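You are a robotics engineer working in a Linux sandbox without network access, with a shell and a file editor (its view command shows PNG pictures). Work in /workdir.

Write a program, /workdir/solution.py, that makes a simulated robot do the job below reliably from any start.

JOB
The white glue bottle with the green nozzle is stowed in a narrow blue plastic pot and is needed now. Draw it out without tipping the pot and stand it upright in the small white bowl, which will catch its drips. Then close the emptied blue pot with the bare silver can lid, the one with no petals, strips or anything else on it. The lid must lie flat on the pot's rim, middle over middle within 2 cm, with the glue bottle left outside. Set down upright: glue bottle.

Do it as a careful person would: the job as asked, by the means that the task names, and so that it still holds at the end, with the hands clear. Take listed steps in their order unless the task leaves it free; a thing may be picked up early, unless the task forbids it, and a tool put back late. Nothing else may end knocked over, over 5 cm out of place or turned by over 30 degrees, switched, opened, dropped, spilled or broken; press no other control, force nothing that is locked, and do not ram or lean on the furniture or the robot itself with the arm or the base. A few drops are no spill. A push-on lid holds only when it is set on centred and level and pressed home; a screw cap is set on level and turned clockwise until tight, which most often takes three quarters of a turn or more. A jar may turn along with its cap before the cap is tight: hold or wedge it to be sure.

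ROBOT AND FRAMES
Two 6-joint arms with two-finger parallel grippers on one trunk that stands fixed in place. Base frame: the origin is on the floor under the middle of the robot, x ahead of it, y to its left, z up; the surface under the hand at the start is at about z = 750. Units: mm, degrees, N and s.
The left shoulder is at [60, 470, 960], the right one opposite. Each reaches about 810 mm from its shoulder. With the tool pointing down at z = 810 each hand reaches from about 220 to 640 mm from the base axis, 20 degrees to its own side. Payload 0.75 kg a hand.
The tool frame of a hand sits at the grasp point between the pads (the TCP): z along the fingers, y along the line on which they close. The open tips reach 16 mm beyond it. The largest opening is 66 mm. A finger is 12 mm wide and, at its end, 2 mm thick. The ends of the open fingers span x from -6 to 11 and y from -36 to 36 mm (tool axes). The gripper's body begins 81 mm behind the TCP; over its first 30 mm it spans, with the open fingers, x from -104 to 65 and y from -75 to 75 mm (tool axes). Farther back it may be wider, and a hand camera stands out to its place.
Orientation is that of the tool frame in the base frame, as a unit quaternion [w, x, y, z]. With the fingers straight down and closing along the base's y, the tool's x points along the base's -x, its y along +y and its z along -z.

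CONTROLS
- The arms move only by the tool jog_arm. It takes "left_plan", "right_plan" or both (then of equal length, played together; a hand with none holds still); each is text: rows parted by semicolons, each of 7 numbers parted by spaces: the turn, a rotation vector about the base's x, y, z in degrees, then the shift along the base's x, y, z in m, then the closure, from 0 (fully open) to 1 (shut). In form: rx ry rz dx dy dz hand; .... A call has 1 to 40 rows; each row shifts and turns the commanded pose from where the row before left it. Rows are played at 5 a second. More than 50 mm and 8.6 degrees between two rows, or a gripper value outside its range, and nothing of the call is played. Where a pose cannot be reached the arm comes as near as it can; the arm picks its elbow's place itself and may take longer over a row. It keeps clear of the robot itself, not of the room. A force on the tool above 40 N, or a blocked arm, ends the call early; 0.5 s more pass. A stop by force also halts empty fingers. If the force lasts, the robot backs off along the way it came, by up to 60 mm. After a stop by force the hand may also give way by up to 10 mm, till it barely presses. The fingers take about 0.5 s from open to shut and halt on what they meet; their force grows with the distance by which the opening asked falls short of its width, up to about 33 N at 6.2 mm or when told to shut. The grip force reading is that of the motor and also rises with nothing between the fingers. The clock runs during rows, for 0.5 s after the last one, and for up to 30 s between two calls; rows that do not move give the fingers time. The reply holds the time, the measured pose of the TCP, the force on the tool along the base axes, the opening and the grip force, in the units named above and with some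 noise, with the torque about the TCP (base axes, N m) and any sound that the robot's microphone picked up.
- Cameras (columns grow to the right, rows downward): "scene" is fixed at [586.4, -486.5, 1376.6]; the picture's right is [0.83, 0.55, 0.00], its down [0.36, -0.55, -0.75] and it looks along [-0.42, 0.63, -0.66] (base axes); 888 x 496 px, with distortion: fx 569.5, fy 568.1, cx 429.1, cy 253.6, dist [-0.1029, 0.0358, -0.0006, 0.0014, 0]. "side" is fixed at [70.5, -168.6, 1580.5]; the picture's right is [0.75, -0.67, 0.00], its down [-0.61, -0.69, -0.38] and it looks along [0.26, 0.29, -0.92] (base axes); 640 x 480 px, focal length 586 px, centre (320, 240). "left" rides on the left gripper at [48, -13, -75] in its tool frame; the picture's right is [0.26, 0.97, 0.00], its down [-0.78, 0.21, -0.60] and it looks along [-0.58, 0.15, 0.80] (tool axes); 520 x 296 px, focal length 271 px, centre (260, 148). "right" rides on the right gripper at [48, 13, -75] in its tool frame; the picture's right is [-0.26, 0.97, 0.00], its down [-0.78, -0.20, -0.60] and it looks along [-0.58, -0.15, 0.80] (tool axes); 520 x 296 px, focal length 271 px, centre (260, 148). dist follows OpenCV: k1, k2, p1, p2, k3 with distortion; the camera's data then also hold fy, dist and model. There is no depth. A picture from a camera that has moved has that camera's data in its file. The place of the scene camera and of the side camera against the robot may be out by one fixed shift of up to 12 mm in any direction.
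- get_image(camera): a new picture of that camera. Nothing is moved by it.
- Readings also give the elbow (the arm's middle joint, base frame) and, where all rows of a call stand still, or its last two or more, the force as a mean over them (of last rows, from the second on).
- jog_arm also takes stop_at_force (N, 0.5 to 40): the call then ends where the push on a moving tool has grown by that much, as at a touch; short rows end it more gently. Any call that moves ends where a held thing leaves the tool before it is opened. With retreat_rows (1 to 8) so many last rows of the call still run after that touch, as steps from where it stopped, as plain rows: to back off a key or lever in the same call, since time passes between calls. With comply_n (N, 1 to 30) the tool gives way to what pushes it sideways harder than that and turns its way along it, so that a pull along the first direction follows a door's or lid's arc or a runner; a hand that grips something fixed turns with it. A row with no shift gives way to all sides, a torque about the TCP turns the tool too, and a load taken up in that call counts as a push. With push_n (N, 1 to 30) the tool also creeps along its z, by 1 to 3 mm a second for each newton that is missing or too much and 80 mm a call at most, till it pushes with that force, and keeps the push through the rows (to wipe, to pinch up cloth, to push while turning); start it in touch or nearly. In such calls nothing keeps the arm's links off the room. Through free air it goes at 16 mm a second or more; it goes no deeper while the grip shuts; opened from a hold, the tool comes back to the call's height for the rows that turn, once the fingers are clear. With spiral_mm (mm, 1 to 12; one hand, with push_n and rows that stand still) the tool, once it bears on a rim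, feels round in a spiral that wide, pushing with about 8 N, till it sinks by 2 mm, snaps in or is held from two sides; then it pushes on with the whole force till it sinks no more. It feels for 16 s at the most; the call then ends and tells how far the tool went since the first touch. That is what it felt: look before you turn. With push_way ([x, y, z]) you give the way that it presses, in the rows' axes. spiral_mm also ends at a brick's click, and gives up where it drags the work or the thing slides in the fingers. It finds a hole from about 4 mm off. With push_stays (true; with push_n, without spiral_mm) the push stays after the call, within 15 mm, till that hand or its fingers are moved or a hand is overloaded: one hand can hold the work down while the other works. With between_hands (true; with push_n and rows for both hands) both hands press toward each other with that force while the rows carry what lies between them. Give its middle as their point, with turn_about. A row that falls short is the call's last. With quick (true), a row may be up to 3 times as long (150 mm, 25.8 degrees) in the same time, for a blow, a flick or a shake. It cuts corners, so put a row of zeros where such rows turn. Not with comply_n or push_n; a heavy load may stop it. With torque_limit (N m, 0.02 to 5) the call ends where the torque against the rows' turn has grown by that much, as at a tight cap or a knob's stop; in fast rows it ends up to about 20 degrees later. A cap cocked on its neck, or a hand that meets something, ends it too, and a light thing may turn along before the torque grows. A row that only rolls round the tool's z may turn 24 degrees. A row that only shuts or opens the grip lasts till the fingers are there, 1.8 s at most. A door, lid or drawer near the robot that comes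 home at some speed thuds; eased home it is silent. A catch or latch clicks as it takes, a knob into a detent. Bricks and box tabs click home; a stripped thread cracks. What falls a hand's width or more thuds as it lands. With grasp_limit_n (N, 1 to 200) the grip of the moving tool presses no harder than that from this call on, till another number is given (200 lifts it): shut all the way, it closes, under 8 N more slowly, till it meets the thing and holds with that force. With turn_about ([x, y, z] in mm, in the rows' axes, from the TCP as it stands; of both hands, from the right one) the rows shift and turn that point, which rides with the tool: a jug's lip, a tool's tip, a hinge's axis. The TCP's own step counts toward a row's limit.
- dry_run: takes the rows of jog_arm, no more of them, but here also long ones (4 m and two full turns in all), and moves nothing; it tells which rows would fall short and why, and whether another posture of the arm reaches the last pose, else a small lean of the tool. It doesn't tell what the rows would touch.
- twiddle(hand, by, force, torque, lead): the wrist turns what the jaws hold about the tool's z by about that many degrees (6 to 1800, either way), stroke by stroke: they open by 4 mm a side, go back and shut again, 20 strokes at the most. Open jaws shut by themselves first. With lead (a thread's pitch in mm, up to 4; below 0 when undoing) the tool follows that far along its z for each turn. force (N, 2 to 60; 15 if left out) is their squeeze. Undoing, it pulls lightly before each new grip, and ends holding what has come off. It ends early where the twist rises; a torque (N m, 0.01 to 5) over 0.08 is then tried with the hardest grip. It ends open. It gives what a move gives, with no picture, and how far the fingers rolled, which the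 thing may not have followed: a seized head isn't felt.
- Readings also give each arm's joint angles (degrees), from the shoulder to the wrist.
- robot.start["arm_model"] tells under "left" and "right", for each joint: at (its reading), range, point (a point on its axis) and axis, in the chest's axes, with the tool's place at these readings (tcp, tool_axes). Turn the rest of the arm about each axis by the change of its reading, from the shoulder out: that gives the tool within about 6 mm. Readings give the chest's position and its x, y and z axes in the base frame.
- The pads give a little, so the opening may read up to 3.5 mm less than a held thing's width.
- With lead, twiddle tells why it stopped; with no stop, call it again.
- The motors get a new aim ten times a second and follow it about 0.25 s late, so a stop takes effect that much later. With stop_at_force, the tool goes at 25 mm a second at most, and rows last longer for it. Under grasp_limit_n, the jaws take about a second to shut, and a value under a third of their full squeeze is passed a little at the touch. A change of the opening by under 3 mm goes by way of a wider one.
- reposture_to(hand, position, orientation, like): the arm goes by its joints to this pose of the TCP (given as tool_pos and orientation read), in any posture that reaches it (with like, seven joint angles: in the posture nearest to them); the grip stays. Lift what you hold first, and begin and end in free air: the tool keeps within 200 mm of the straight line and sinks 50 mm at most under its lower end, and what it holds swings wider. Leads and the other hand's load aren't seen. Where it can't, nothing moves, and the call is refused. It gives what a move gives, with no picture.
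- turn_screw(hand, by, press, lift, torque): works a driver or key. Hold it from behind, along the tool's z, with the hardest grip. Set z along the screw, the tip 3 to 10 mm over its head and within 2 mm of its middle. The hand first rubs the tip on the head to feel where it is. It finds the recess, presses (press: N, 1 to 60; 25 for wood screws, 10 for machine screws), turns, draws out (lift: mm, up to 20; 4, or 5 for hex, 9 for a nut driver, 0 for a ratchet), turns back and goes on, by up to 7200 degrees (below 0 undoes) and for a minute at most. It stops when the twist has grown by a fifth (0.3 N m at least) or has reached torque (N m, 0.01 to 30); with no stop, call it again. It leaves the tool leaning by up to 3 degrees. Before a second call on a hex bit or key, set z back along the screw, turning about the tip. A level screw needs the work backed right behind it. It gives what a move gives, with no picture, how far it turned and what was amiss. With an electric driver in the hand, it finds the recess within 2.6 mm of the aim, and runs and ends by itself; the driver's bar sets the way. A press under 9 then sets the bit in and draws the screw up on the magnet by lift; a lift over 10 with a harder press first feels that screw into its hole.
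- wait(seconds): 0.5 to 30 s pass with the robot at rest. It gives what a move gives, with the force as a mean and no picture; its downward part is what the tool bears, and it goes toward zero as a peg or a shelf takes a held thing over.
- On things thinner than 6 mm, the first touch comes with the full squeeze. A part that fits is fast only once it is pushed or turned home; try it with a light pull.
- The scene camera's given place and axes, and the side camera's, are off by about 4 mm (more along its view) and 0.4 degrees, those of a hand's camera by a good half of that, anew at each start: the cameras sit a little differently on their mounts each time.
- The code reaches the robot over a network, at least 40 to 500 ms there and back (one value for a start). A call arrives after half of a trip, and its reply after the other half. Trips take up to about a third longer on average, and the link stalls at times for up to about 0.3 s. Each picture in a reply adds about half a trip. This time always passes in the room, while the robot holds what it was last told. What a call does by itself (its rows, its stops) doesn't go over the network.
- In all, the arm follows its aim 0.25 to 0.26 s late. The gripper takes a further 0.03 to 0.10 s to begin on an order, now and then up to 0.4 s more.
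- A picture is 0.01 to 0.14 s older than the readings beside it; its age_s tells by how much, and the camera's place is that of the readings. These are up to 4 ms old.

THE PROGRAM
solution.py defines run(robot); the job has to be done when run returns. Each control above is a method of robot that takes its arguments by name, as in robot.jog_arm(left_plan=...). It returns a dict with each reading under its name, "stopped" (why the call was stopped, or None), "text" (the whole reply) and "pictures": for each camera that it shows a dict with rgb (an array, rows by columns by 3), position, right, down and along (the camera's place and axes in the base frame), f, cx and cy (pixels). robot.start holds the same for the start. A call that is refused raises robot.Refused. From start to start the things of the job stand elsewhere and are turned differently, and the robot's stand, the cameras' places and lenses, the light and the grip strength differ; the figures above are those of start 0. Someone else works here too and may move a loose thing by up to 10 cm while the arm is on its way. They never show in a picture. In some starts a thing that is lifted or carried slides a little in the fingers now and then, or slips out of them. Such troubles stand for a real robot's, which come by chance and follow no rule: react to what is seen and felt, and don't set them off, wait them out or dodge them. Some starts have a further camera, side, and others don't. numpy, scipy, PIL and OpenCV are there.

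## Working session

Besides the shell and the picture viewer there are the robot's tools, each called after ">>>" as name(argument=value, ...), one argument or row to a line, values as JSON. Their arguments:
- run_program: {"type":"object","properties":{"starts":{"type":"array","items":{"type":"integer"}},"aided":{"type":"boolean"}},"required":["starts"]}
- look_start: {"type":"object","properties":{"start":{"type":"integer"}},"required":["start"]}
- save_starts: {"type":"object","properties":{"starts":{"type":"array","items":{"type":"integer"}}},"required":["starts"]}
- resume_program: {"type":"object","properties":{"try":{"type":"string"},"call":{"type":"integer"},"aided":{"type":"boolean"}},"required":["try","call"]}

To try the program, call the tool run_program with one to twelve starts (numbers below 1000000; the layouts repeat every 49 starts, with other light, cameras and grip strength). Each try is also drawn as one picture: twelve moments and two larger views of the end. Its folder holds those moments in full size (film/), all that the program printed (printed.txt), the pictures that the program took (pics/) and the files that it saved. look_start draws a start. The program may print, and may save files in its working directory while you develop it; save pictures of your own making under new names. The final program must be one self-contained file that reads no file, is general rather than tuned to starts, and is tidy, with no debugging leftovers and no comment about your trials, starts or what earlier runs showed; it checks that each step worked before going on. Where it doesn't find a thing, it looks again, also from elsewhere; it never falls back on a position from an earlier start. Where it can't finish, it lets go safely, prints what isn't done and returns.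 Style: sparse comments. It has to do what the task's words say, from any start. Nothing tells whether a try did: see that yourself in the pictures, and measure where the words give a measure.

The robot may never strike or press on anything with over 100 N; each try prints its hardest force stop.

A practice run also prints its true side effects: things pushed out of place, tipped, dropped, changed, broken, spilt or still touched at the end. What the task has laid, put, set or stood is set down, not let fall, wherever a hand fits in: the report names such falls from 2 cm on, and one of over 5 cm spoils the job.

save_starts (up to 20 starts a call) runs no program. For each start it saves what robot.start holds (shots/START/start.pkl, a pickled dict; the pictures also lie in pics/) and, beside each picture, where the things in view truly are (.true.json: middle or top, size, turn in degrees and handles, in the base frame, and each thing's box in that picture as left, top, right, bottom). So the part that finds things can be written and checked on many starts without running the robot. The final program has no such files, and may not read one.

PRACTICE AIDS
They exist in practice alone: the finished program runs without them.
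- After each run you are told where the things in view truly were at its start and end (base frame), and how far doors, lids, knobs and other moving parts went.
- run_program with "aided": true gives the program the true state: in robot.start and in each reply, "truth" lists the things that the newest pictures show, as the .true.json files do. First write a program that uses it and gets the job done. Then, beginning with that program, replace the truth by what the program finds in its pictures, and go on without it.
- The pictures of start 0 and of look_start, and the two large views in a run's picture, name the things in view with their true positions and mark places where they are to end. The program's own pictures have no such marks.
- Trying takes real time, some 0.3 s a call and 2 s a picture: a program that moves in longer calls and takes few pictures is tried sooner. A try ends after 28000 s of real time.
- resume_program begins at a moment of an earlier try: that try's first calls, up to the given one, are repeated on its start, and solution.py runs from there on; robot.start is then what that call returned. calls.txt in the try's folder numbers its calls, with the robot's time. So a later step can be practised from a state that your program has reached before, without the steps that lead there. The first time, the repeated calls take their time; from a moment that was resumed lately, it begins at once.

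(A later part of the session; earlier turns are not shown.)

```bash
cd /workdir && ls && wc -l src/*.py && sed -n 1,80p runs/018_start24/notes.txt
```

```text
__pycache__
build.sh
dev.py
ed.py
fits.py
kin.py
lib.py
mont.py
pics
pnp.py
rep.py
runs
shots
solution.py
src
start0
summ.py
t_band.py
t_bowl.py
t_fall.py
t_hold.py
t_hold2.py
t_hold3.py
t_lean.py
t_low.py
t_pot.py
t_pot2.py
t_prof.py
t_reach.py
t_slide.py
t_surv2.py
t_survey.py
t_track.py
v
  216 src/arm.py
  526 src/job.py
   59 src/job0.py
   63 src/job1.py
  347 src/job2.py
   51 src/rec.py
  252 src/see.py
   21 src/t1.py
   10 src/x1.py
 1545 total
       TRUE glue bottle [470.0, 40.0, 812.0] tilt 0 yaw -90.0
       TRUE bare can lid [380.0, -160.0, 836.0] tilt 0 yaw -90.0
       TRUE plastic pot [470.0, 40.0, 796.0] tilt 0 yaw -90.0
       TRUE bowl [309.0, 101.0, 769.0] tilt 0 yaw -160.0
       TRUE bead jar [380.0, -160.0, 792.0] tilt 0 yaw -90.0
#5 survey glue bottle [470.  40. 865.] 0.51
#5 survey white bowl [306. 100. 787.] 2.14
#5 survey white bowl [270.  52. 787.] 0.33
#5 survey bare can lid [ 378. -164.  836.] 1.37
#7   see left white bowl 0.88 [306.6  94.7 795.7   0.    0.    0.1  -0.3   0.1] way 0
#9   see left white bowl 0.87 [309.2  95.5 795.6   0.    0.    0.5  -0.4   0.4] way 19
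#9   miss [-2.9  0.3  5. ]
#11   see left glue bottle 0.67 [468.5  37.7 861.4   0.   -0.   -0.1  -0.1  -0. ] way 0
#13   see left glue bottle 0.71 [472.3  40.6 865.2   0.   -0.    0.9  -0.8   1.1] way 66
#13   miss [-3.5  0.  -1.8]
#13 flat [45. 55. 87. 70.]
#18   see left glue bottle 0.64 [472.8  40.8 867.1   0.   -0.1  -0.   -0.8   0.9] way 33
#18   miss [ 0.8  3.1 -3.4]
#22   see left glue bottle 0.70 [472.8  41.1 867.8   0.   -0.1  -0.2  -1.    0.9] way 3
#22   miss [-0.8  5.6 -5.3]
#26   see left glue bottle 0.58 [472.3  41.  867.8   0.   -0.1  -0.5  -0.9   1.1] way 12
#26   miss [5.1 1.1 4.5]
#30   see left glue bottle 0.69 [472.6  41.1 867.7   0.   -0.1  -0.8  -1.    1.2] way 8
#30   miss [-0.2  3.3 -1.5]
#34   see left glue bottle 0.71 [472.6  41.2 867.9   0.   -0.1  -0.9  -1.1   1.2] way 1
#34   miss [ 0.8  4.3 -1.9]
#38   see left glue bottle 0.66 [472.7  41.3 867.6   0.   -0.1  -0.9  -1.1   1.1] way 2
#38   miss [ 2.5  4.2 -1.8]
#38 TROUBLE the hand won't line up with the glue bottle
#41   see left white bowl 0.88 [306.5  98.1 795.2  -0.    0.   -0.7  -1.3   1.2] way 0
#43   see left white bowl 0.89 [308.8  98.9 795.4   0.    0.   -0.5  -1.3   1.7] way 20
#43   miss [-0.5  2.6 -0.6]
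#46   see left glue bottle 0.67 [469.9  39.3 862.1   0.    0.   -0.4  -0.8   1.8] way 0
#50   see left glue bottle 0.66 [472.2  41.1 865.8   0.   -0.    0.1  -1.2   2.4] way 64
#50   miss [-0.1  1.2 -4.4]
#50 flat [42. 56. 93. 85.]
#55   see left glue bottle 0.69 [472.7  40.9 867.2   0.   -0.1  -0.9  -1.    2.5] way 31
#55   miss [ 1.   4.3 -3.1]
#59   see left glue bottle 0.61 [472.5  41.1 867.7   0.   -0.1  -1.   -0.9   2.3] way 4
#59   miss [ 3.2  3.8 -0.2]
#63   see left glue bottle 0.66 [472.3  41.1 867.7   0.   -0.1  -1.2  -0.9   2.3] way 1
#63   miss [3.8 3.1 0.6]
#67   see left glue bottle 0.66 [472.3  41.1 867.6   0.   -0.1  -1.3  -0.9   2.3] way 3
#67   miss [ 2.1  4.2 -2. ]
#71   see left glue bottle 0.68 [472.5  41.2 867.8   0.   -0.1  -1.3  -1.    2.3] way 1
#71   miss [ 1.   4.2 -2.7]
#75   see left glue bottle 0.66 [472.5  41.1 868.1   0.   -0.1  -1.3  -1.    2.3] way 3
#75   miss [ 0.3  5.3 -5.3]
#75 TROUBLE the hand won't line up with the glue bottle
#78   see left white bowl 0.88 [307.3  97.8 795.5   0.    0.   -1.2  -1.1   2.3] way 0
#80   see left white bowl 0.87 [308.6  98.  795.4   0.    0.   -1.1  -1.    2.7] way 23
#80   miss [ 1.   3.8 -0.2]
#83   see left glue bottle 0.67 [469.3  39.2 861.2   0.   -0.   -1.2  -0.6   2.6] way 0
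#87   see left glue bottle 0.61 [471.8  40.5 864.9   0.   -0.   -0.8  -0.8   3.3] way 63
#87   miss [ 1.1  2.8 -4.8]
#87 flat [37. 50. 92. 74.]
#92   see left glue bottle 0.68 [472.1  41.1 867.5   0.   -0.1  -1.4  -1.    3.2] way 31
#92   miss [ 2.8  3.6 -5.1]
#96   see left glue bottle 0.64 [472.2  41.2 867.4   0.   -0.1  -1.6  -1.    3.1] way 3
#96   miss [ 2.5  4.1 -1.9]
#100   see left glue bottle 0.69 [472.3  41.2 867.8   0.   -0.1  -1.6  -1.1   3.1] way 2
#100   miss [ 2.   5.2 -3.6]
#104   see left glue bottle 0.67 [472.2  41.2 867.8   0.   -0.1  -1.6  -1.    3.1] way 2
#104   miss [ 3.3  5.  -2.6]
#108   see left glue bottle 0.60 [472.4  41.3 867.7   0.   -0.1  -1.7  -1.    3. ] way 3
#108   miss [3.6 3.6 0.5]
#112   see left glue bottle 0.64 [472.4  41.2 868.    0.   -0.1  -1.7  -0.9   2.9] way 3
#112   miss [ 1.7  4.  -1.9]
#112 TROUBLE the hand won't line up with the glue bottle
#115   see left white bowl 0.87 [307.   98.1 795.   -0.    0.   -1.6  -1.1   2.9] way 0
#117   see left white bowl 0.89 [308.5  98.5 795.2  -0.    0.   -1.4  -1.1   3.2] way 20
#117   miss [ 0.   3.2 -0.6]
#120   see left glue bottle 0.67 [469.8  40.  859.4  -0.    0.   -1.2  -1.1   3.4] way 0
#124   see left glue bottle 0.67 [471.6  40.  865.4   0.   -0.   -1.3  -0.7   3.7] way 67
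#124   miss [-0.4  4.2 -9.1]
#128   see left glue bottle 0.65 [471.3  40.  865.5   0.   -0.   -1.5  -0.5   3.5] way 7
#128   miss [ 2.2  3.8 -2.5]
#128 flat [41. 47. 93. 78.]
#133   see left glue bottle 0.69 [471.9  40.7 866.6   0.   -0.1  -1.9  -0.6   3.3] way 33
#133   miss [ 1.9  3.1 -3.6]
```

```bash
cd /workdir && cat src/arm.py
```

```text
from collections import namedtuple
from itertools import chain, product

import cv2
import numpy as np
from scipy import ndimage
from scipy.linalg import block_diag
from scipy.spatial.transform import Rotation

UP = np.array([0.0, 0.0, 1.0])
JOINTS = [0, 1, 3, 4, 5, 6]
FRICTION = np.array([[-0.18] * 6, [0.18] * 6])
SAG = np.array([[0, 4.9, 2.0, 0, 0, 0], [0, 0.6, 0, 0, 0, 0]])


class Trouble(Exception):
    pass


class Lost(Trouble):
    pass


def turn(vector):
    return Rotation.from_rotvec(vector, degrees=True).as_matrix()


def turn_of(matrix):
    return Rotation.from_matrix(matrix).as_rotvec(degrees=True)


def unit(vector):
    return vector / np.linalg.norm(vector, axis=-1, keepdims=True)


def heading(azimuth):
    return np.array([np.cos(np.radians(azimuth)), np.sin(np.radians(azimuth)), 0.0])


def bearing(vector):
    return np.degrees(np.arctan2(vector[1], vector[0]))


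def lean_of(axis):
    return np.degrees(np.arccos(np.clip(axis[2], -1, 1)))


def leaning(azimuth, lean):
    return turn(azimuth * UP) @ turn([0, lean, 0])


def tool_axes(azimuth, pitch, roll):
    """Fingers along an azimuth, pitched down; at roll 180 the camera is on top."""
    return leaning(azimuth, 90 + pitch) @ turn(roll * UP)


class Arm:
    """One arm, steered by its readings, with the joints' friction band fed forward."""

    def __init__(self, robot, hand):
        self.robot, self.hand = robot, hand
        self.side = 1 if hand == "left" else -1
        model = robot.start["arm_model"][hand]
        chest = np.array(robot.start["chest position"])
        self.zero = np.array(model["at"])[JOINTS]
        self.limits = np.array(model["range"])[JOINTS]
        self.points = np.array(model["point"])[JOINTS] + chest
        self.axes = unit(np.array(model["axis"])[JOINTS])
        self.home = np.array(model["tcp"]) + chest, turn(turn_of(np.array(model["tool_axes"]).T))
        self.learnt = np.zeros((2, 6))
        self.skew, self.skew_doubt, self.skew_posture = np.zeros(3), 3.0, self.zero
        self.closure = 0.0
        self.read(robot.start)
        self.aim = self.pos, self.rot

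    def read(self, reply):
        self.pos = np.array(reply[self.hand + "_tool_pos"], float)
        self.rot = Rotation.from_quat(np.roll(reply[self.hand + "_orientation"], -1)).as_matrix()
        self.width = reply[self.hand + "_width"]
        self.angles = np.array(reply[self.hand + "_joint angles"], float)[JOINTS]

    @property
    def true_axes(self):
        return self.rot @ turn(self.skew)

    def point(self, tip):
        return self.pos + self.true_axes @ tip

    def skew_drift(self, posture):
        """By how many degrees the hand's true turn may have changed against its readings since a posture."""
        return min(0.2 + 0.04 * np.abs(self.angles - posture).max(), 3.0)

    def forward(self, angles):
        rot, shift, points, axes = np.eye(3), np.zeros(3), [], []
        for point, axis, joint in zip(self.points, self.axes, turn(self.axes * (angles - self.zero)[:, None])):
            points.append(rot @ point + shift)
            axes.append(rot @ axis)
            shift = shift + rot @ (point - joint @ point)
            rot = rot @ joint
        return rot @ self.home[0] + shift, rot @ self.home[1], np.array(points), np.array(axes)

    def solve(self, pos, rot, angles):
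        """Joint angles for a pose, and whether they reach it clear of the limits."""
        for _ in range(30):
            here, now, points, axes = self.forward(angles)
            miss = np.r_[pos - here, 200 * np.radians(turn_of(rot @ now.T))]
            if np.linalg.norm(miss) < 0.05:
                break
            jacobian = np.r_[np.cross(axes, here - points).T, 200 * axes.T]
            step = np.degrees(jacobian.T @ np.linalg.solve(jacobian @ jacobian.T + 25 * np.eye(6), miss))
            angles = angles + step * min(1, 25 / np.abs(step).max())
        room = np.minimum(angles - self.limits[:, 0], self.limits[:, 1] - angles)
        return angles, bool(np.linalg.norm(miss) < 1 and room.min() > 3)

    def play(self, aims):
        """Lead the hand through these poses; False if it was stopped on the way."""
        rows = []
        for pos, rot in aims:
            swing, shift = turn_of(rot @ self.aim[1].T), pos - self.aim[0]
            parts = int(max(np.linalg.norm(swing) / 8, np.linalg.norm(shift) / 45)) + 1
            rows += [" ".join("%.6f" % value for value in [*swing / parts, *shift / parts / 1000, self.closure])] * parts
            self.aim = pos, rot
        for first in range(0, len(rows), 40):
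            reply = self.robot.jog_arm(**{self.hand + "_plan": ";".join(rows[first:first + 40])})
            self.read(reply)
            if reply["stopped"]:
                self.aim = self.pos, self.rot
                return False
        return True

    def band(self, angles):
        """How far each joint's aim must lead it, going down and going up; it grows with the load's lever."""
        tcp, _, points, axes = self.forward(angles)
        lever = np.cross(axes, (tcp + points[4]) / 2 - points)[:, 2] / 1000
        return FRICTION + SAG * lever + self.learnt

    def line(self, pos, rot, speed):
        """Poses on the straight way from here to a pose, so many mm apart."""
        swing = turn_of(rot @ self.rot.T)
        count = int(min(36, max(np.linalg.norm(pos - self.pos) / speed, np.linalg.norm(swing) / 5) + 2))
        return [(self.pos + part * (pos - self.pos), turn(part * swing) @ self.rot) for part in np.linspace(0, 1, count + 1)]

    def travel(self, pos, rot, speed=25, learn=True):
        path = []
        for pose in self.line(pos, rot, speed):
            path.append(self.solve(*pose, path[-1] if path else self.angles)[0])
        lead = self.solve(*self.aim, path[0])[0] - path[0]
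        held, way, aims = path[0], np.zeros(6), []
        for row in range(1, len(path)):
            ahead = path[min(row + 1, len(path) - 1)]
            moved = np.abs(ahead - held) > 0.06
            way, held = np.where(moved, np.sign(ahead - held), way), np.where(moved, ahead, held)
            band = self.band(path[row])
            before, lead = lead, np.where(way == 0, band.mean(0), np.where(way > 0, band[1], band[0]))
            if row == 1:
                aims = [path[0] + before + part * (lead - before) for part in (0.5, 0.85)]
            aims.append(path[row] + lead)
        arrived = self.play([self.forward(angles)[:2] for angles in aims + aims[-1:] * 2])
        if learn and arrived:
            short = path[-1] - self.solve(self.pos, self.rot, self.angles)[0]
            self.learnt = np.clip(self.learnt + 0.3 * np.clip(short, -0.6, 0.6) * [way < 0, way > 0], -1, 1)
        return arrived

    def go(self, point, axes, speed=25, within=3.0, tip=np.zeros(3)):
        """Bring a point of the tool to a place, with the tool truly along these axes."""
        pos, rot = point - axes @ tip, axes @ turn(-self.skew)
        for _ in range(3):
            if not self.travel(pos, rot, speed):
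                raise Trouble("the %s hand was stopped on its way" % self.hand)
            if np.linalg.norm(self.pos - pos) < within:
                return
        if np.linalg.norm(self.pos - pos) > within + 12:
            raise Trouble("the %s hand can't get where it should" % self.hand)

    def lower(self, depth):
        """Sink in small steps till the hand lags behind, which means it bears on something."""
        start, rot = self.pos, self.rot
        for step in np.arange(2.5, depth + 2.5, 2.5):
            if not self.travel(start - step * UP, rot, learn=False) or self.pos[2] - (start[2] - step) > 4:
                return True
        return False

    def rise(self, height):
        for level in np.arange(height, self.pos[2] + 15, -20):
            if self.reaches(np.r_[self.pos[:2], level], self.rot):
                return self.go(np.r_[self.pos[:2], level], self.true_axes, 15, 15)

    def reaches(self, pos, rot):
        return self.solve(pos, rot, self.angles)[1]

    def follows(self, poses, angles):
        """Whether the arm can go on from a posture through these poses without a jump."""
        for pos, rot in poses:
            before, (angles, reached) = angles, self.solve(pos, rot, angles)
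            if not reached or np.abs(angles - before).max() > 50:
                return False
        return True

    def swing_to(self, pos, rot, postures):
        """Go by the joints to a pose, in the first of these postures that the arm can get to."""
        for posture in postures:
            angles, reached = self.solve(pos, rot, np.array(posture, float))
            if not reached:
                continue
            try:
                self.read(self.robot.reposture_to(hand=self.hand, position=pos.tolist(), like=np.insert(angles, 2, 0).tolist(),
                                                  orientation=np.roll(Rotation.from_matrix(rot).as_quat(), 1).tolist()))
            except self.robot.Refused:
                continue
            self.aim = pos, rot
            return True
        return False

    def grip(self, *closures):
        for self.closure in closures:
            self.play([self.aim] * 2)
```

```bash
cd /workdir && cat src/see.py
```

```text
TABLE, FOOT = 750.0, 111.0
RAYS = np.array([heading(angle)[:2] for angle in np.arange(0, 360, 9)])

# An outline is the hull of circles (radius, height above the thing's place), seen as a step in one colour layer.
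# A thing is looked at closely where the pooled evidence reaches its hint, and believed where it scores its proof.
# A tint is what a layer should read on circles of the thing's surface; without it the score falls to its floor.
Outline = namedtuple("Outline", "circles layer step margin")
Tint = namedtuple("Tint", "circles layer none full floor")
Thing = namedtuple("Thing", "name height hint proof outlines tints")
BOTTLE = Thing("glue bottle", 865.0, 0.12, 0.45,
               [Outline([(8.6, 9), (2.5, 34)], "green", 0.25, 2.2), Outline([(14, 8), (14, -8)], "cream", 0.15, 2.0)],
               [Tint([(3, 15)], "green", 0.1, 0.3, 0)])
BOWL = Thing("white bowl", 787.0, 0.25, 0.6, [Outline([(49.5, 0), (36, -28)], "pale", 0.3, 4.0)],
             [Tint([(45, 0)], "pale", 0.25, 0.45, 0), Tint([(39, -5)], "groove", 0.12, 0.05, 0.5)])
LID = Thing("bare can lid", 836.0, 0.3, 0.55, [Outline([(47.5, 0)], "pale", 0.12, 3.5)],
            [Tint([(12, 0), (27, 0), (40, 0)], "plain", 0.6, 0.8, 0), Tint([(38.5, 0)], "groove", 0.03, 0.1, 0.55)])
POT = Thing("blue pot", 842.0, 0.08, 0.35, [Outline([(31.5, 0), (30, -91)], "glassy", 0.25, 3.0)],
            [Tint([(30, -7), (28, -84)], "blue", 0.05, 0.2, 0)])
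HELD = BOTTLE._replace(outlines=[Outline([(8.3, 9), (7.6, 15), (2.3, 37)], "green", 0.25, 2.2), BOTTLE.outlines[1],
                                 Outline([(2, 37)], "light green", 0.12, 1.0)])
FALLEN = BOTTLE._replace(hint=0.2, proof=0.4, tints=[*BOTTLE.tints, Tint([(4, -20), (4, -30), (4, -104)], "pale", 0.2, 0.4, 0.3)])


class View:
    """One picture, split into colour layers, with its camera."""

    def __init__(self, picture):
        self.origin = np.array(picture["position"], float)
        self.axes = turn(turn_of(np.array([picture[axis] for axis in ("right", "down", "along")])))
        self.focal = np.array([picture["f"], picture.get("fy") or picture["f"]])
        self.middle = np.array([picture["cx"], picture["cy"]]) - 0.5
        self.dist = list(picture.get("dist", [0.0] * 5))
        rgb = cv2.GaussianBlur(picture["rgb"].astype(np.float32), (0, 0), 0.7) / 255
        lit = rgb[(rgb.min(2) > 0.12) & (rgb.max(2) < 0.9)]
        cast = np.median(lit / lit[:, 1:2], axis=0) if len(lit) else np.ones(3, np.float32)
        rgb = np.minimum(rgb / cast, 1 / cast.max())
        low, high = rgb.min(2), rgb.max(2)
        red, green, blue = np.log(rgb + 0.03).transpose(2, 0, 1)
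        self.layers = {
            "green": green - np.maximum(red, blue),
            "light green": np.log(rgb.mean(2) + 0.03) - np.clip(8 * (rgb[..., 0] - 0.9 * rgb[..., 1]), 0, 1),
            "cream": (red + green) / 2 - 0.7 * blue - 0.8 * np.maximum(green - red - 0.1, 0),
            "blue": np.clip(blue - red, 0, 0.9) * (blue - green > 0.2 * (blue - red)),
            "plain": (low + 0.05) / (high + 0.05),
            "pale": cv2.morphologyEx(np.maximum(low - 0.7 * (high - low), 0.1), cv2.MORPH_CLOSE, np.ones((5, 5))),
            "groove": cv2.dilate(cv2.morphologyEx(low, cv2.MORPH_BLACKHAT, np.ones((7, 7))) / (low + 0.05), np.ones((3, 3))),
        }
        self.layers["glassy"] = self.layers["blue"] + np.clip(self.layers["pale"] - 0.3, 0, 0.3)
        self.share = 1.0

    def hide(self, polygons, share):
        """Leave out parts of the picture; things are then scored by the share of them that can show."""
        hidden = np.zeros(self.layers["pale"].shape, np.uint8)
        for polygon in polygons:
            cv2.fillPoly(hidden, [np.round(polygon).astype(np.int32)], 1)
        self.layers = {name: np.where(hidden, np.nan, layer) for name, layer in self.layers.items()}
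        self.share = share

    def local(self, places, axes):
        return (places - self.origin) @ self.axes.T, axes @ self.axes.T

    def pixels(self, flat):
        k1, k2, p1, p2, k3 = self.dist
        x, y = flat[..., :1], flat[..., 1:]
        square = np.minimum(x * x + y * y, 1.5)
        bent = flat * (1 + square * (k1 + square * (k2 + square * k3)) + 2 * (p1 * y + p2 * x)) + square * [p2, p1]
        return bent * self.focal + self.middle

    def green_spots(self):
        """Rays to the middles of the picture's green patches."""
        _, _, sizes, middles = cv2.connectedComponentsWithStats((self.layers["green"] > 0.2).astype(np.uint8))
        for pixel in middles[1:][sizes[1:, cv2.CC_STAT_AREA] >= 15]:
            flat = (pixel - self.middle) / self.focal
            for _ in range(4):
                flat = flat + (pixel - self.pixels(flat)) / self.focal
            yield np.r_[flat, 1] @ self.axes

    def sample(self, layer, pixels):
        """A layer's values at these pixels; nan outside the picture."""
        return ndimage.map_coordinates(self.layers[layer], np.nan_to_num(pixels.T[::-1], nan=-9), order=1, cval=np.nan).T

    def hull(self, centres, axes, circles, normals=None):
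        """Pixels and outward normals round the hull of some circles, for poses in the camera's frame."""
        square = lambda vector: vector[..., :, None] * vector[..., None, :]
        best = None
        for radius, height in circles:
            dual = radius ** 2 * (np.eye(3) - square(axes)) - square(centres + height * axes)
            dual = dual / dual[..., 2:, 2:]
            shape = square(dual[..., :2, 2]) - dual[..., :2, :2]
            if normals is None:
                size = np.trace(shape, axis1=-2, axis2=-1) + np.sqrt(np.abs(np.linalg.det(shape)))
                normals = unit(size[..., None, None] * RAYS - RAYS @ shape)
            reach = normals @ shape
            points = dual[..., None, :2, 2] + reach / np.sqrt(np.abs((reach * normals).sum(-1, keepdims=True)) + 1e-12)
            best = points if best is None else np.where(((points - best) * normals).sum(-1, keepdims=True) > 0, points, best)
        return self.pixels(best), normals

    def score(self, thing, centres, axes):
        """How well the picture shows the thing at each of these poses, from 0 to 1."""
        mean = lambda values: np.nansum(values, 1) / np.maximum(np.isfinite(values).sum(1), self.share * values.shape[1])
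        axes = np.broadcast_to(axes, centres.shape)
        across = unit(np.cross(axes, [0.6, 0.8, 0.05]))
        ring = RAYS[::4] @ np.stack([across, np.cross(axes, across)], 1)
        scores = (centres[:, 2] > 60).astype(float)
        for tint in thing.tints:
            spots = np.hstack([(centres + height * axes)[:, None] + radius * ring for radius, height in tint.circles])
            values = self.sample(tint.layer, self.pixels(spots[..., :2] / np.maximum(spots[..., 2:], 1)))
            shown = np.clip((values - tint.none) / (tint.full - tint.none), 0, 1)
            scores *= tint.floor + (1 - tint.floor) * np.nansum(shown, 1) / np.maximum(np.isfinite(shown).sum(1), 2)
        keep = scores > 0.25
        edges = 0.0
        for outline in thing.outlines:
            points, normals = self.hull(centres[keep], axes[keep], outline.circles)
            margin = normals * np.maximum(outline.margin * self.focal[0] / centres[keep, 2], 1.5)[:, None, None]
            step = self.sample(outline.layer, points - margin) - self.sample(outline.layer, points + margin)
            edges = edges + mean(np.tanh(step / outline.step)) / len(thing.outlines)
        scores[keep] *= np.maximum(edges, 0)
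        return np.where(keep, scores, 0)

    def edges(self, outline, centre, axis, reach):
        """The strongest step near each point of an outline: pixels, normals and weights."""
        points, normals = self.hull(centre, axis, outline.circles)
        reach = max(reach * outline.margin * self.focal[0] / centre[2], 2.5)
        offsets = np.arange(-reach - 2, reach + 2.1, 0.25)
        profile = self.sample(outline.layer, points[:, None] + offsets[:, None] * normals[:, None])
        steps = np.nan_to_num(profile[:, :-16] - profile[:, 16:]).clip(0) / outline.step
        offsets = offsets[8:-8]
        peak = (steps * np.exp(-0.5 * (offsets / reach) ** 2)).argmax(1)
        strength = steps[np.arange(len(steps)), peak]
        crest = (steps - 0.7 * strength[:, None]).clip(0) * (np.abs(offsets - offsets[peak, None]) < 2.5) + 1e-9
        return points + normals * (crest @ offsets / crest.sum(1))[:, None], normals, np.tanh(strength) ** 2


STEP = 4.0
AREA = np.stack(np.meshgrid(np.arange(150, 660, STEP), np.arange(-380, 420, STEP), indexing="ij"), -1)


def pooled(thing, views):
    """Evidence for the thing over the table. The last view is a hand's, whose aim is the most in doubt."""
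    places = np.dstack([AREA, np.full(AREA.shape[:2], thing.height)]).reshape(-1, 3)
    total = np.zeros(AREA.shape[:2])
    for view, doubt in zip(views, [10] * (len(views) - 1) + [25]):
        scores = view.score(thing, *view.local(places, UP)).reshape(total.shape) ** 2
        fall = -0.1 * (np.arange(-3 * doubt, 3 * doubt + 1, STEP) / doubt) ** 2
        for axis in (fall[:, None], fall[None]):
            scores = ndimage.grey_dilation(scores, structure=axis, mode="constant")
        total += scores
    return total


def bottle_poses(views):
    """Collar and axis of a bottle resting anyhow, for each green patch that may be its nozzle; best first."""
    ways = product(range(0, 360, 12), range(0, 110, 15), (0, 15, 35))
    axes, raised = map(np.array, zip(*[(leaning(azimuth, lean)[:, 2], raised) for azimuth, lean, raised in ways]))
    nozzle = TABLE + raised + np.maximum(FOOT * axes[:, 2], 0) + 14 * np.hypot(*axes.T[:2]) + 19 * axes[:, 2]
    found = []
    for view in views:
        for ray in view.green_spots():
            collars = view.origin + np.outer((nozzle - view.origin[2]) / ray[2], ray) - 19 * axes
            scores = view.score(FALLEN, *view.local(collars, axes)) - 0.002 * raised
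            best = scores.argmax()
            if scores[best] > FALLEN.hint and (AREA[0, 0] < collars[best, :2]).all() and (collars[best, :2] < AREA[-1, -1]).all():
                found.append((scores[best], collars[best], axes[best]))
                note("pose", "%.2f" % scores[best], collars[best], axes[best] * 100)  #D
    return [pose[1:] for pose in sorted(found, key=lambda pose: -pose[0])]


class Track:
    """A thing's place and lean as one hand sees it, together with that hand's true turn against its readings."""

    def __init__(self, arm, thing, place, spread, lean=0.3, axis=UP, learns=True):
        self.arm, self.thing, self.learns = arm, thing, learns
        self.frame = leaning(bearing(axis), lean_of(axis))
        self.state = np.r_[place, 0.0, 0.0, arm.skew]
        self.doubt = min(np.hypot(arm.skew_doubt, arm.skew_drift(arm.skew_posture)), 3.0) if learns else 0.05
        self.cover = np.diag(np.r_[np.broadcast_to(spread, 3), lean, lean, np.full(3, self.doubt)] ** 2)
        self.seen_from, self.posture = arm.pos, arm.angles
        self.view = None

    @property
    def place(self):
        return self.state[:3]

    @property
    def axis(self):
        return self.frame @ turn([*self.state[3:5], 0])[:, 2]

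    def local(self, view, states):
        undo = turn(-states[..., 5:] @ self.arm.rot.T)
        axes = turn(states[..., 3:6] * [1, 1, 0])[..., 2] @ self.frame.T
        carry = lambda vectors: np.einsum("...ij,...j->...i", undo, vectors)
        return view.local(self.arm.pos + carry(states[..., :3] - self.arm.pos), carry(axes))

    def beside(self, view, offsets):
        """Points at these offsets from the thing, each with the thing's axis, in a camera's frame."""
        return self.local(view, self.state + np.pad(offsets, [(0, 0), (0, 5)]))

    def refine(self, view, state, cover):
        """Fit the outlines to the edges near them. Blur and shading may widen or shift each by part of a pixel."""
        outlines = self.thing.outlines
        prior = block_diag(np.linalg.inv(cover), np.eye(3 * len(outlines)) / 0.7 ** 2)
        mean = np.r_[self.state, np.zeros(3 * len(outlines))]
        guess = np.r_[state, mean[8:]]
        for reach in (2.0, 1.5, 1.0, 0.7):
            found = [view.edges(outline, *self.local(view, guess[:8]), reach) for outline in outlines]
            bias = block_diag(*[np.c_[np.ones(len(normals)), normals] for _, normals, _ in found])
            for _ in range(3):
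                poses = self.local(view, guess[:8] + 0.05 * np.eye(9, 8, -1))
                miss = np.hstack([((view.hull(*poses, outline.circles, normals)[0] - points) * normals).sum(-1)
                                  for outline, (points, normals, _) in zip(outlines, found)])
                slope = np.c_[(miss[1:] - miss[0]).T / 0.05, bias]
                miss = miss[0] + bias @ guess[8:]
                weighed = slope.T * np.hstack([edge[2] for edge in found]) / (1 + (miss / reach / 1.5) ** 2) ** 2
                sure = weighed @ slope + prior
                guess = guess - np.linalg.solve(sure, weighed @ miss + prior @ (guess - mean))
        return guess[:8], np.linalg.inv(sure)[:8, :8]

    def search(self, view, cover):
        """The best fit among poses drawn round the present estimate: score, state and covariance."""
        root = np.linalg.cholesky(cover)
        draws = np.random.default_rng(0).normal(size=(8000, 8)) * np.linspace(0.3, 1.8, 8000)[:, None]
        states = self.state + draws @ root.T
        rate = lambda states: view.score(self.thing, *self.local(view, states))
        odd = lambda states: 0.004 * (np.linalg.solve(root, (states - self.state).T) ** 2).sum(0)
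        fits = [self.refine(view, states[best], cover) for best in np.argsort(odd(states) - rate(states))[:6]]
        states = np.array([fit[0] for fit in fits])
        scores = rate(states)
        best = np.argmax(scores - odd(states))
        return scores[best], *fits[best]

    def update(self, view, enough=0.45):
        """Take in a picture; False if the thing doesn't show about where it should be."""
        way = np.linalg.norm(self.arm.pos - self.seen_from)
        drift = lambda shift, skew: self.cover + np.diag(np.r_[np.full(3, shift), 0, 0, np.full(3, skew)] ** 2)
        score, state, cover = self.search(view, drift(0.6 + 0.015 * way, self.arm.skew_drift(self.posture)))
        if score < 0.85:
            wider = self.search(view, drift(10.0, min(self.doubt, 2.0)))
            if wider[0] > score + 0.1:
                score, state, cover = wider
        self.score = score  #D
        note("  see", self.arm.hand, self.thing.name, "%.2f" % score, state, "way %.0f" % way)  #D
        self.arm.robot.log[-1][2].setdefault("fits", []).append((self.thing.name, state, score))  #D
        if score < enough:
            return False
        self.state, self.cover, self.view = state, cover, view
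        self.seen_from, self.posture = self.arm.pos, self.arm.angles
        if self.learns:
            self.arm.skew, self.arm.skew_posture = state[5:], self.posture
            self.arm.skew_doubt = 0.5 + np.sqrt(np.diag(cover)[5:].mean())
        return True
```

```bash
cd /workdir && sed -n 1,280p src/job.py
```

```text
# Points in the tool frame: the left camera, what it looks at from afar, the pads' middle, the fingertips,
# their lower corner when the hand is pitched, and a held lid's middle.
EYE = np.array([48.0, -13.0, -75.0])
SIGHT = EYE + 330 * np.array([-0.57, 0.09, 0.82])
PAD = np.array([2.5, 0.0, 9.0])
TIPS = np.array([3.0, 0.0, 16.0])
CORNER = np.array([-2.0, 0.0, 16.0])
HELD_LID = TIPS + [0, 0, 34]

BOWL_DEPTH = 30.0
ROUND_COLLAR, COLLAR_GRIP = 1 - 43 / 66, 1 - 22.5 / 66
SHOULDER = np.array([60.0, 470.0, 960.0])
STATIONS = [(400, 60, 1040), (310, 230, 1040), (340, -110, 1030), (480, 200, 1040)]
LOOKING_POSTURE = np.array([40, 35, 60, 25, 55, 130])
LEVEL_POSTURES = [(10, 33, 125, -80, -79, 100), (10, 33, 125, 100, 79, -80)]
# Pixels of the left camera that its fingers cover as they hold the bottle.
FINGERS = [[(0, 105), (224, 70), (208, 150), (180, 296), (0, 296)],
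           [(296, 82), (420, 145), (520, 160), (520, 296), (290, 296), (286, 160)]]


def facing(place, pitch=55):
    """Axes for the left hand at a place: off its shoulder's bearing to spare the wrist's limit, flatter far out."""
    far = np.clip((apart(place, SHOULDER) - 630) / 100, 0, 1.25)
    return tool_axes(bearing(place - SHOULDER) - 31 + 17 * far, min(pitch, 55 - 22 * far), 180)


def apart(one, other):
    return np.linalg.norm(one[..., :2] - other[..., :2], axis=-1)


def hand_points(side):
    """Points on the outside of a gripper, its camera and its wrist, in the tool frame."""
    body = [*product((-25, 0, 25), (-75, -35, 35, 75)), *product((-104, -65), (-25, 25))]
    return np.array([(x, y, z) for z in (-81, -111) for x, y in body]
                    + [(x, y - 13 * side, z) for x, y, z in product((35, 65), (-21, 21), (-55, -111))]
                    + [(*35 * ray, z) for z in (-150, -200) for ray in RAYS[::10]]
                    + [(0, -30, 0), (0, 30, 0), (0, -50, -40), (0, 50, -40)])


def clearance(points, obstacles):
    """The least gap between each set of points and upright cylinders, which are given as place, radius and top."""
    gaps = [np.maximum(apart(points, place) - radius, points[..., 2] - top) for place, radius, top in obstacles]
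    return np.min(gaps, axis=(0, -1))


def persist(step, tries):
    """Repeat a step, which starts from whatever it finds, till it reports its work done."""
    failure = Trouble("its result didn't hold")
    for _ in range(tries):
        try:
            if step():
                return
        except Lost:
            raise
        except Trouble as trouble:
            note("TROUBLE", trouble)  #D
            failure = trouble
    raise failure


class Job:
    def __init__(self, robot):
        self.robot = robot
        self.left, self.right = Arm(robot, "left"), Arm(robot, "right")
        self.fixed = [camera for camera in ("scene", "side") if camera in robot.start["pictures"]]
        self.places = {}
        self.foot, self.spine = np.zeros(3), UP
        self.jar = self.right_shift = self.pinch_pose = None
        self.lid_azimuth = 75
        self.bottle_set = False

    @property
    def has_bottle(self):
        return self.left.closure >= COLLAR_GRIP and self.left.width > 23.5

    @property
    def has_lid(self):
        return self.right.closure == 1 and self.right.width > 0.15

    def obstacles(self):
        sizes = {POT.name: (32, POT.height), LID.name: (48, LID.height), BOWL.name: (50, BOWL.height)}
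        return [(self.places[name], *size) for name, size in sizes.items() if name in self.places]

    # Looking

    def look(self, camera):
        view = View(self.robot.get_image(camera=camera)["pictures"][camera])
        if camera == "left" and self.has_bottle:
            self.check_hold(view)
        return view

    def note_hold(self, bottle):
        undo = self.left.true_axes.T
        self.foot[:], self.spine = undo @ (bottle.place - FOOT * bottle.axis - self.left.pos), undo @ bottle.axis

    def check_hold(self, view):
        """See how the bottle now hangs in the fingers, then leave it and them out of the picture."""
        arm = self.left
        bottle = Track(arm, HELD, arm.point(self.foot + FOOT * self.spine), [2, 2, 12], 3, arm.true_axes @ self.spine, learns=False)
        if bottle.update(view):
            self.note_hold(bottle)
        note("  hold", self.foot)  #D
        centres, axes = bottle.beside(view, np.outer([0, -13, 13], heading(bearing(arm.rot[:, 2]))))
        view.hide([*FINGERS, view.hull(centres[0], axes[0], [(4, 37), (14.5, 9), (14.5, -9)])[0],
                   *view.hull(centres, axes, [(11, -26), (11, -FOOT)])[0]], 0.2)

    def approach(self, track, offset, axes, tip, within):
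        """Line a point of the tool up with a tracked thing, looking anew after each move."""
        arm = track.arm
        for _ in range(6):
            aimed_at = track.place
            arm.go(aimed_at + offset, axes, 12, within / 2 + 0.5, tip)
            if not track.update(self.look(arm.hand), 0.4):
                raise Trouble("the %s was lost from sight" % track.thing.name)
            note("  miss", arm.point(tip) - track.place - offset)  #D
            if np.linalg.norm(arm.point(tip) - track.place - offset) < within:
                return
            if within < 5 and apart(aimed_at, track.place) > 12:
                raise Trouble("the %s has moved" % track.thing.name)
        raise Trouble("the hand won't line up with the %s" % track.thing.name)

    def glide(self, spot, axes):
        """Take the empty left hand up, then over the table to a pose for looking."""
        arm = self.left
        arm.rise(min(spot[2], 990))
        arm.closure = 0.0
        if arm.angles[4:].min() > 0 and arm.follows(arm.line(spot, axes, 50), arm.angles):
            arm.go(spot, axes, 30, 10)
        elif not arm.swing_to(spot, axes, [LOOKING_POSTURE]):
            raise Trouble("the left arm can't turn its camera to the table")

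    def views(self):
        return [self.look(camera) for camera in [*self.fixed, "left"]]

    def survey(self, station):
        spot = np.array(station, float)
        self.glide(spot, facing(spot))
        return self.views()

    def hover(self, place):
        spot = np.r_[place[:2], 985] - max(apart(place, SHOULDER) - 720, 0) * heading(bearing(place - SHOULDER))
        self.glide(spot, facing(spot))
        return self.look("left")

    def guesses(self, thing, views):
        """The likeliest places of a thing in views of the whole table, best first."""
        evidence = pooled(thing, views)
        if thing.name in self.places:
            evidence *= np.where(apart(AREA, self.places[thing.name]) < 140, 1, 0.6)
        if thing is LID and BOWL.name in self.places:
            evidence[apart(AREA, self.places[BOWL.name]) < 75] = 0
        found = []
        while len(found) < 2 and evidence.max() > thing.hint:
            found.append(np.r_[AREA[np.unravel_index(evidence.argmax(), evidence.shape)], thing.height])
            note("survey", thing.name, found[-1], "%.2f" % evidence.max())  #D
            evidence[apart(AREA, found[-1]) < 60] = 0
        if thing is BOTTLE and not found:
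            return [collar for collar, _ in bottle_poses(views)[:3]]
        return found

    def take_stock(self, *things):
        views = self.survey(STATIONS[0])
        for thing in things:
            for guess in self.guesses(thing, views)[:1]:
                self.places[thing.name] = guess

    def locate(self, thing, inspect):
        """Look closely where the thing is thought to be, then wherever fresh views from other sides suggest it."""
        fresh = (guess for station in STATIONS for guess in self.guesses(thing, self.survey(station)))
        for guess in chain([self.places[thing.name]] if thing.name in self.places else [], fresh):
            track = inspect(thing, guess)
            if track:
                self.places[thing.name] = guess if apart(guess, track.place) < 50 else np.r_[track.place[:2], guess[2]]
                return track
            note("guess", thing.name, guess, "failed")  #D
        raise Lost("the %s can't be found" % thing.name)

    def upright_in(self, view, thing, guess):
        track = Track(self.left, thing, np.r_[guess[:2], thing.height], [20, 20, 15])
        return track if track.update(view, thing.proof) and abs(track.place[2] - thing.height) < 25 else None

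    def inspect_bowl(self, thing, guess):
        return self.upright_in(self.hover(guess), thing, guess)

    def inspect_bottle(self, thing, guess):
        view = self.hover(guess)
        standing = self.upright_in(view, thing, guess)
        if standing:
            return standing
        for collar, axis in bottle_poses([view])[:2]:
            fallen = Track(self.left, FALLEN, collar, [6, 6, 12], 8, axis)
            if fallen.update(view, FALLEN.proof) and fallen.update(self.hover(collar + 45 * unit(collar - self.left.pos)), FALLEN.proof):
                return fallen
        return None

    # The bottle

    def stands_in_bowl(self, bottle):
        bowl = Track(self.left, BOWL, bottle.place - (FOOT - BOWL_DEPTH) * UP, [8, 8, 5])
        found = bowl.update(bottle.view)
        note("stands", found, bottle.place - bowl.place)  #D
        return found and apart(bottle.place, bowl.place) < 18 and lean_of(bottle.axis) < 8

    def flat_faces_on(self, bottle):
        """Whether the bottle's broad shoulders run along the fingers, so that these can reach down past the collar."""
        across = self.left.true_axes[:, 1]
        spots, _ = bottle.beside(bottle.view, 21 * np.array([across, -across, np.cross(across, UP), np.cross(UP, across)]) - 22 * UP)
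        pale = bottle.view.sample("pale", bottle.view.pixels(spots[:, :2] / spots[:, 2:]))
        note("flat", np.round(pale * 100))  #D
        return pale[2:].min() > pale[:2].min() + 0.05

    def take_bottle(self, bottle, lift):
        arm, axes = self.left, facing(bottle.place)
        self.approach(bottle, 45 * UP, axes, CORNER, 7)
        depth = 22 if self.flat_faces_on(bottle) else 9
        arm.grip(ROUND_COLLAR)
        for height, within in ((12, 3), (-depth, 2.5)):
            self.approach(bottle, height * UP, axes, CORNER, within)
        self.note_hold(bottle)
        note("grip", self.foot)  #D
        arm.grip(0.45, COLLAR_GRIP)
        if not self.has_bottle or arm.width > 32:
            arm.grip(ROUND_COLLAR)
            raise Trouble("the fingers missed the bottle's collar")
        note("gripped", arm.width)  #D
        arm.go(arm.pos + lift * UP, arm.true_axes, 6, 10)
        note("lifted", arm.width)  #D

    def holding_upright(self, place):
        """Axes for the hand at a place in which the held bottle is upright."""
        level = turn(np.degrees(np.cross(self.left.true_axes @ self.spine, UP))) @ self.left.true_axes
        return turn((bearing(facing(place)[:, 2]) - bearing(level[:, 2])) * UP) @ level

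    def carry_bottle(self, place):
        arm = self.left
        arm.go(np.r_[place[:2], arm.point(self.foot)[2]], self.holding_upright(place), 20, 15, self.foot)

    def park_bottle(self):
        """Stand the held bottle on a free part of the table."""
        arm = self.left
        arm.rise(985)
        self.places[BOWL.name] = (self.guesses(BOWL, self.views()) or [self.places[BOWL.name]])[0]
        spots = np.array([(x, y, TABLE) for x in range(260, 421, 40) for y in range(-60, 261, 40)])
        spot = spots[clearance(spots[:, None] * [1, 1, 0], self.obstacles()).argmax()]
        self.carry_bottle(spot)
        for height in (55, 20):
            arm.go(spot + height * UP, self.holding_upright(spot), 12, 8, self.foot)
            self.look("left")
        if not arm.lower(60):
            raise Trouble("the bottle didn't come to rest on the table")
        self.places[BOTTLE.name] = spot + FOOT * UP
        arm.grip(0.5, ROUND_COLLAR)

    def set_bottle(self, place):
        arm = self.left
        self.carry_bottle(place)
        bowl = Track(arm, BOWL, place, [6, 6, 4])
        for height, within in ((22, 6), (-10, 3)):
            self.approach(bowl, height * UP, self.holding_upright(place), self.foot, within)
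        touched = arm.lower(arm.point(self.foot)[2] - bowl.place[2] + BOWL_DEPTH + 20)
        self.look("left")
        note("down", arm.point(self.foot) - bowl.place)  #D
        if not (touched and self.has_bottle and arm.point(self.foot)[2] < bowl.place[2] - BOWL_DEPTH / 2):
            raise Trouble("the bottle didn't come to rest in the bowl")
        self.places[BOTTLE.name], self.bottle_set = self.places[BOWL.name], True
        arm.grip(0.5, ROUND_COLLAR)

    def plan_raising(self, bottle):
        """A posture, and poses of collar and hand, that turn a fallen bottle up about its foot, clear of everything."""
        arm, hand, near = self.left, hand_points(1) - PAD, self.obstacles()
        foot, azimuth, lean = bottle.place - FOOT * bottle.axis, bearing(bottle.axis), lean_of(bottle.axis)
        # Nothing is known of what stands beyond the pot, so that is kept clear of, like the robot's own base.
        bounds = [(self.places[POT.name] + [1070, 0, 0], 1000, 810), (np.array([-825, 0, 0]), 1000, 790)]
        parts = np.linspace(0, 1, 7)[:, None]
        spots = [np.r_[foot[:2] + shift, TABLE + 12] for shift in [(0, 0), *45 * RAYS[::5], *90 * RAYS[::5]]]
        options = []
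        for swing in range(-160, 161, 32):
            frames = np.array([leaning(azimuth + part * swing, (1 - part) * lean) for part in parts[:, 0]])
```

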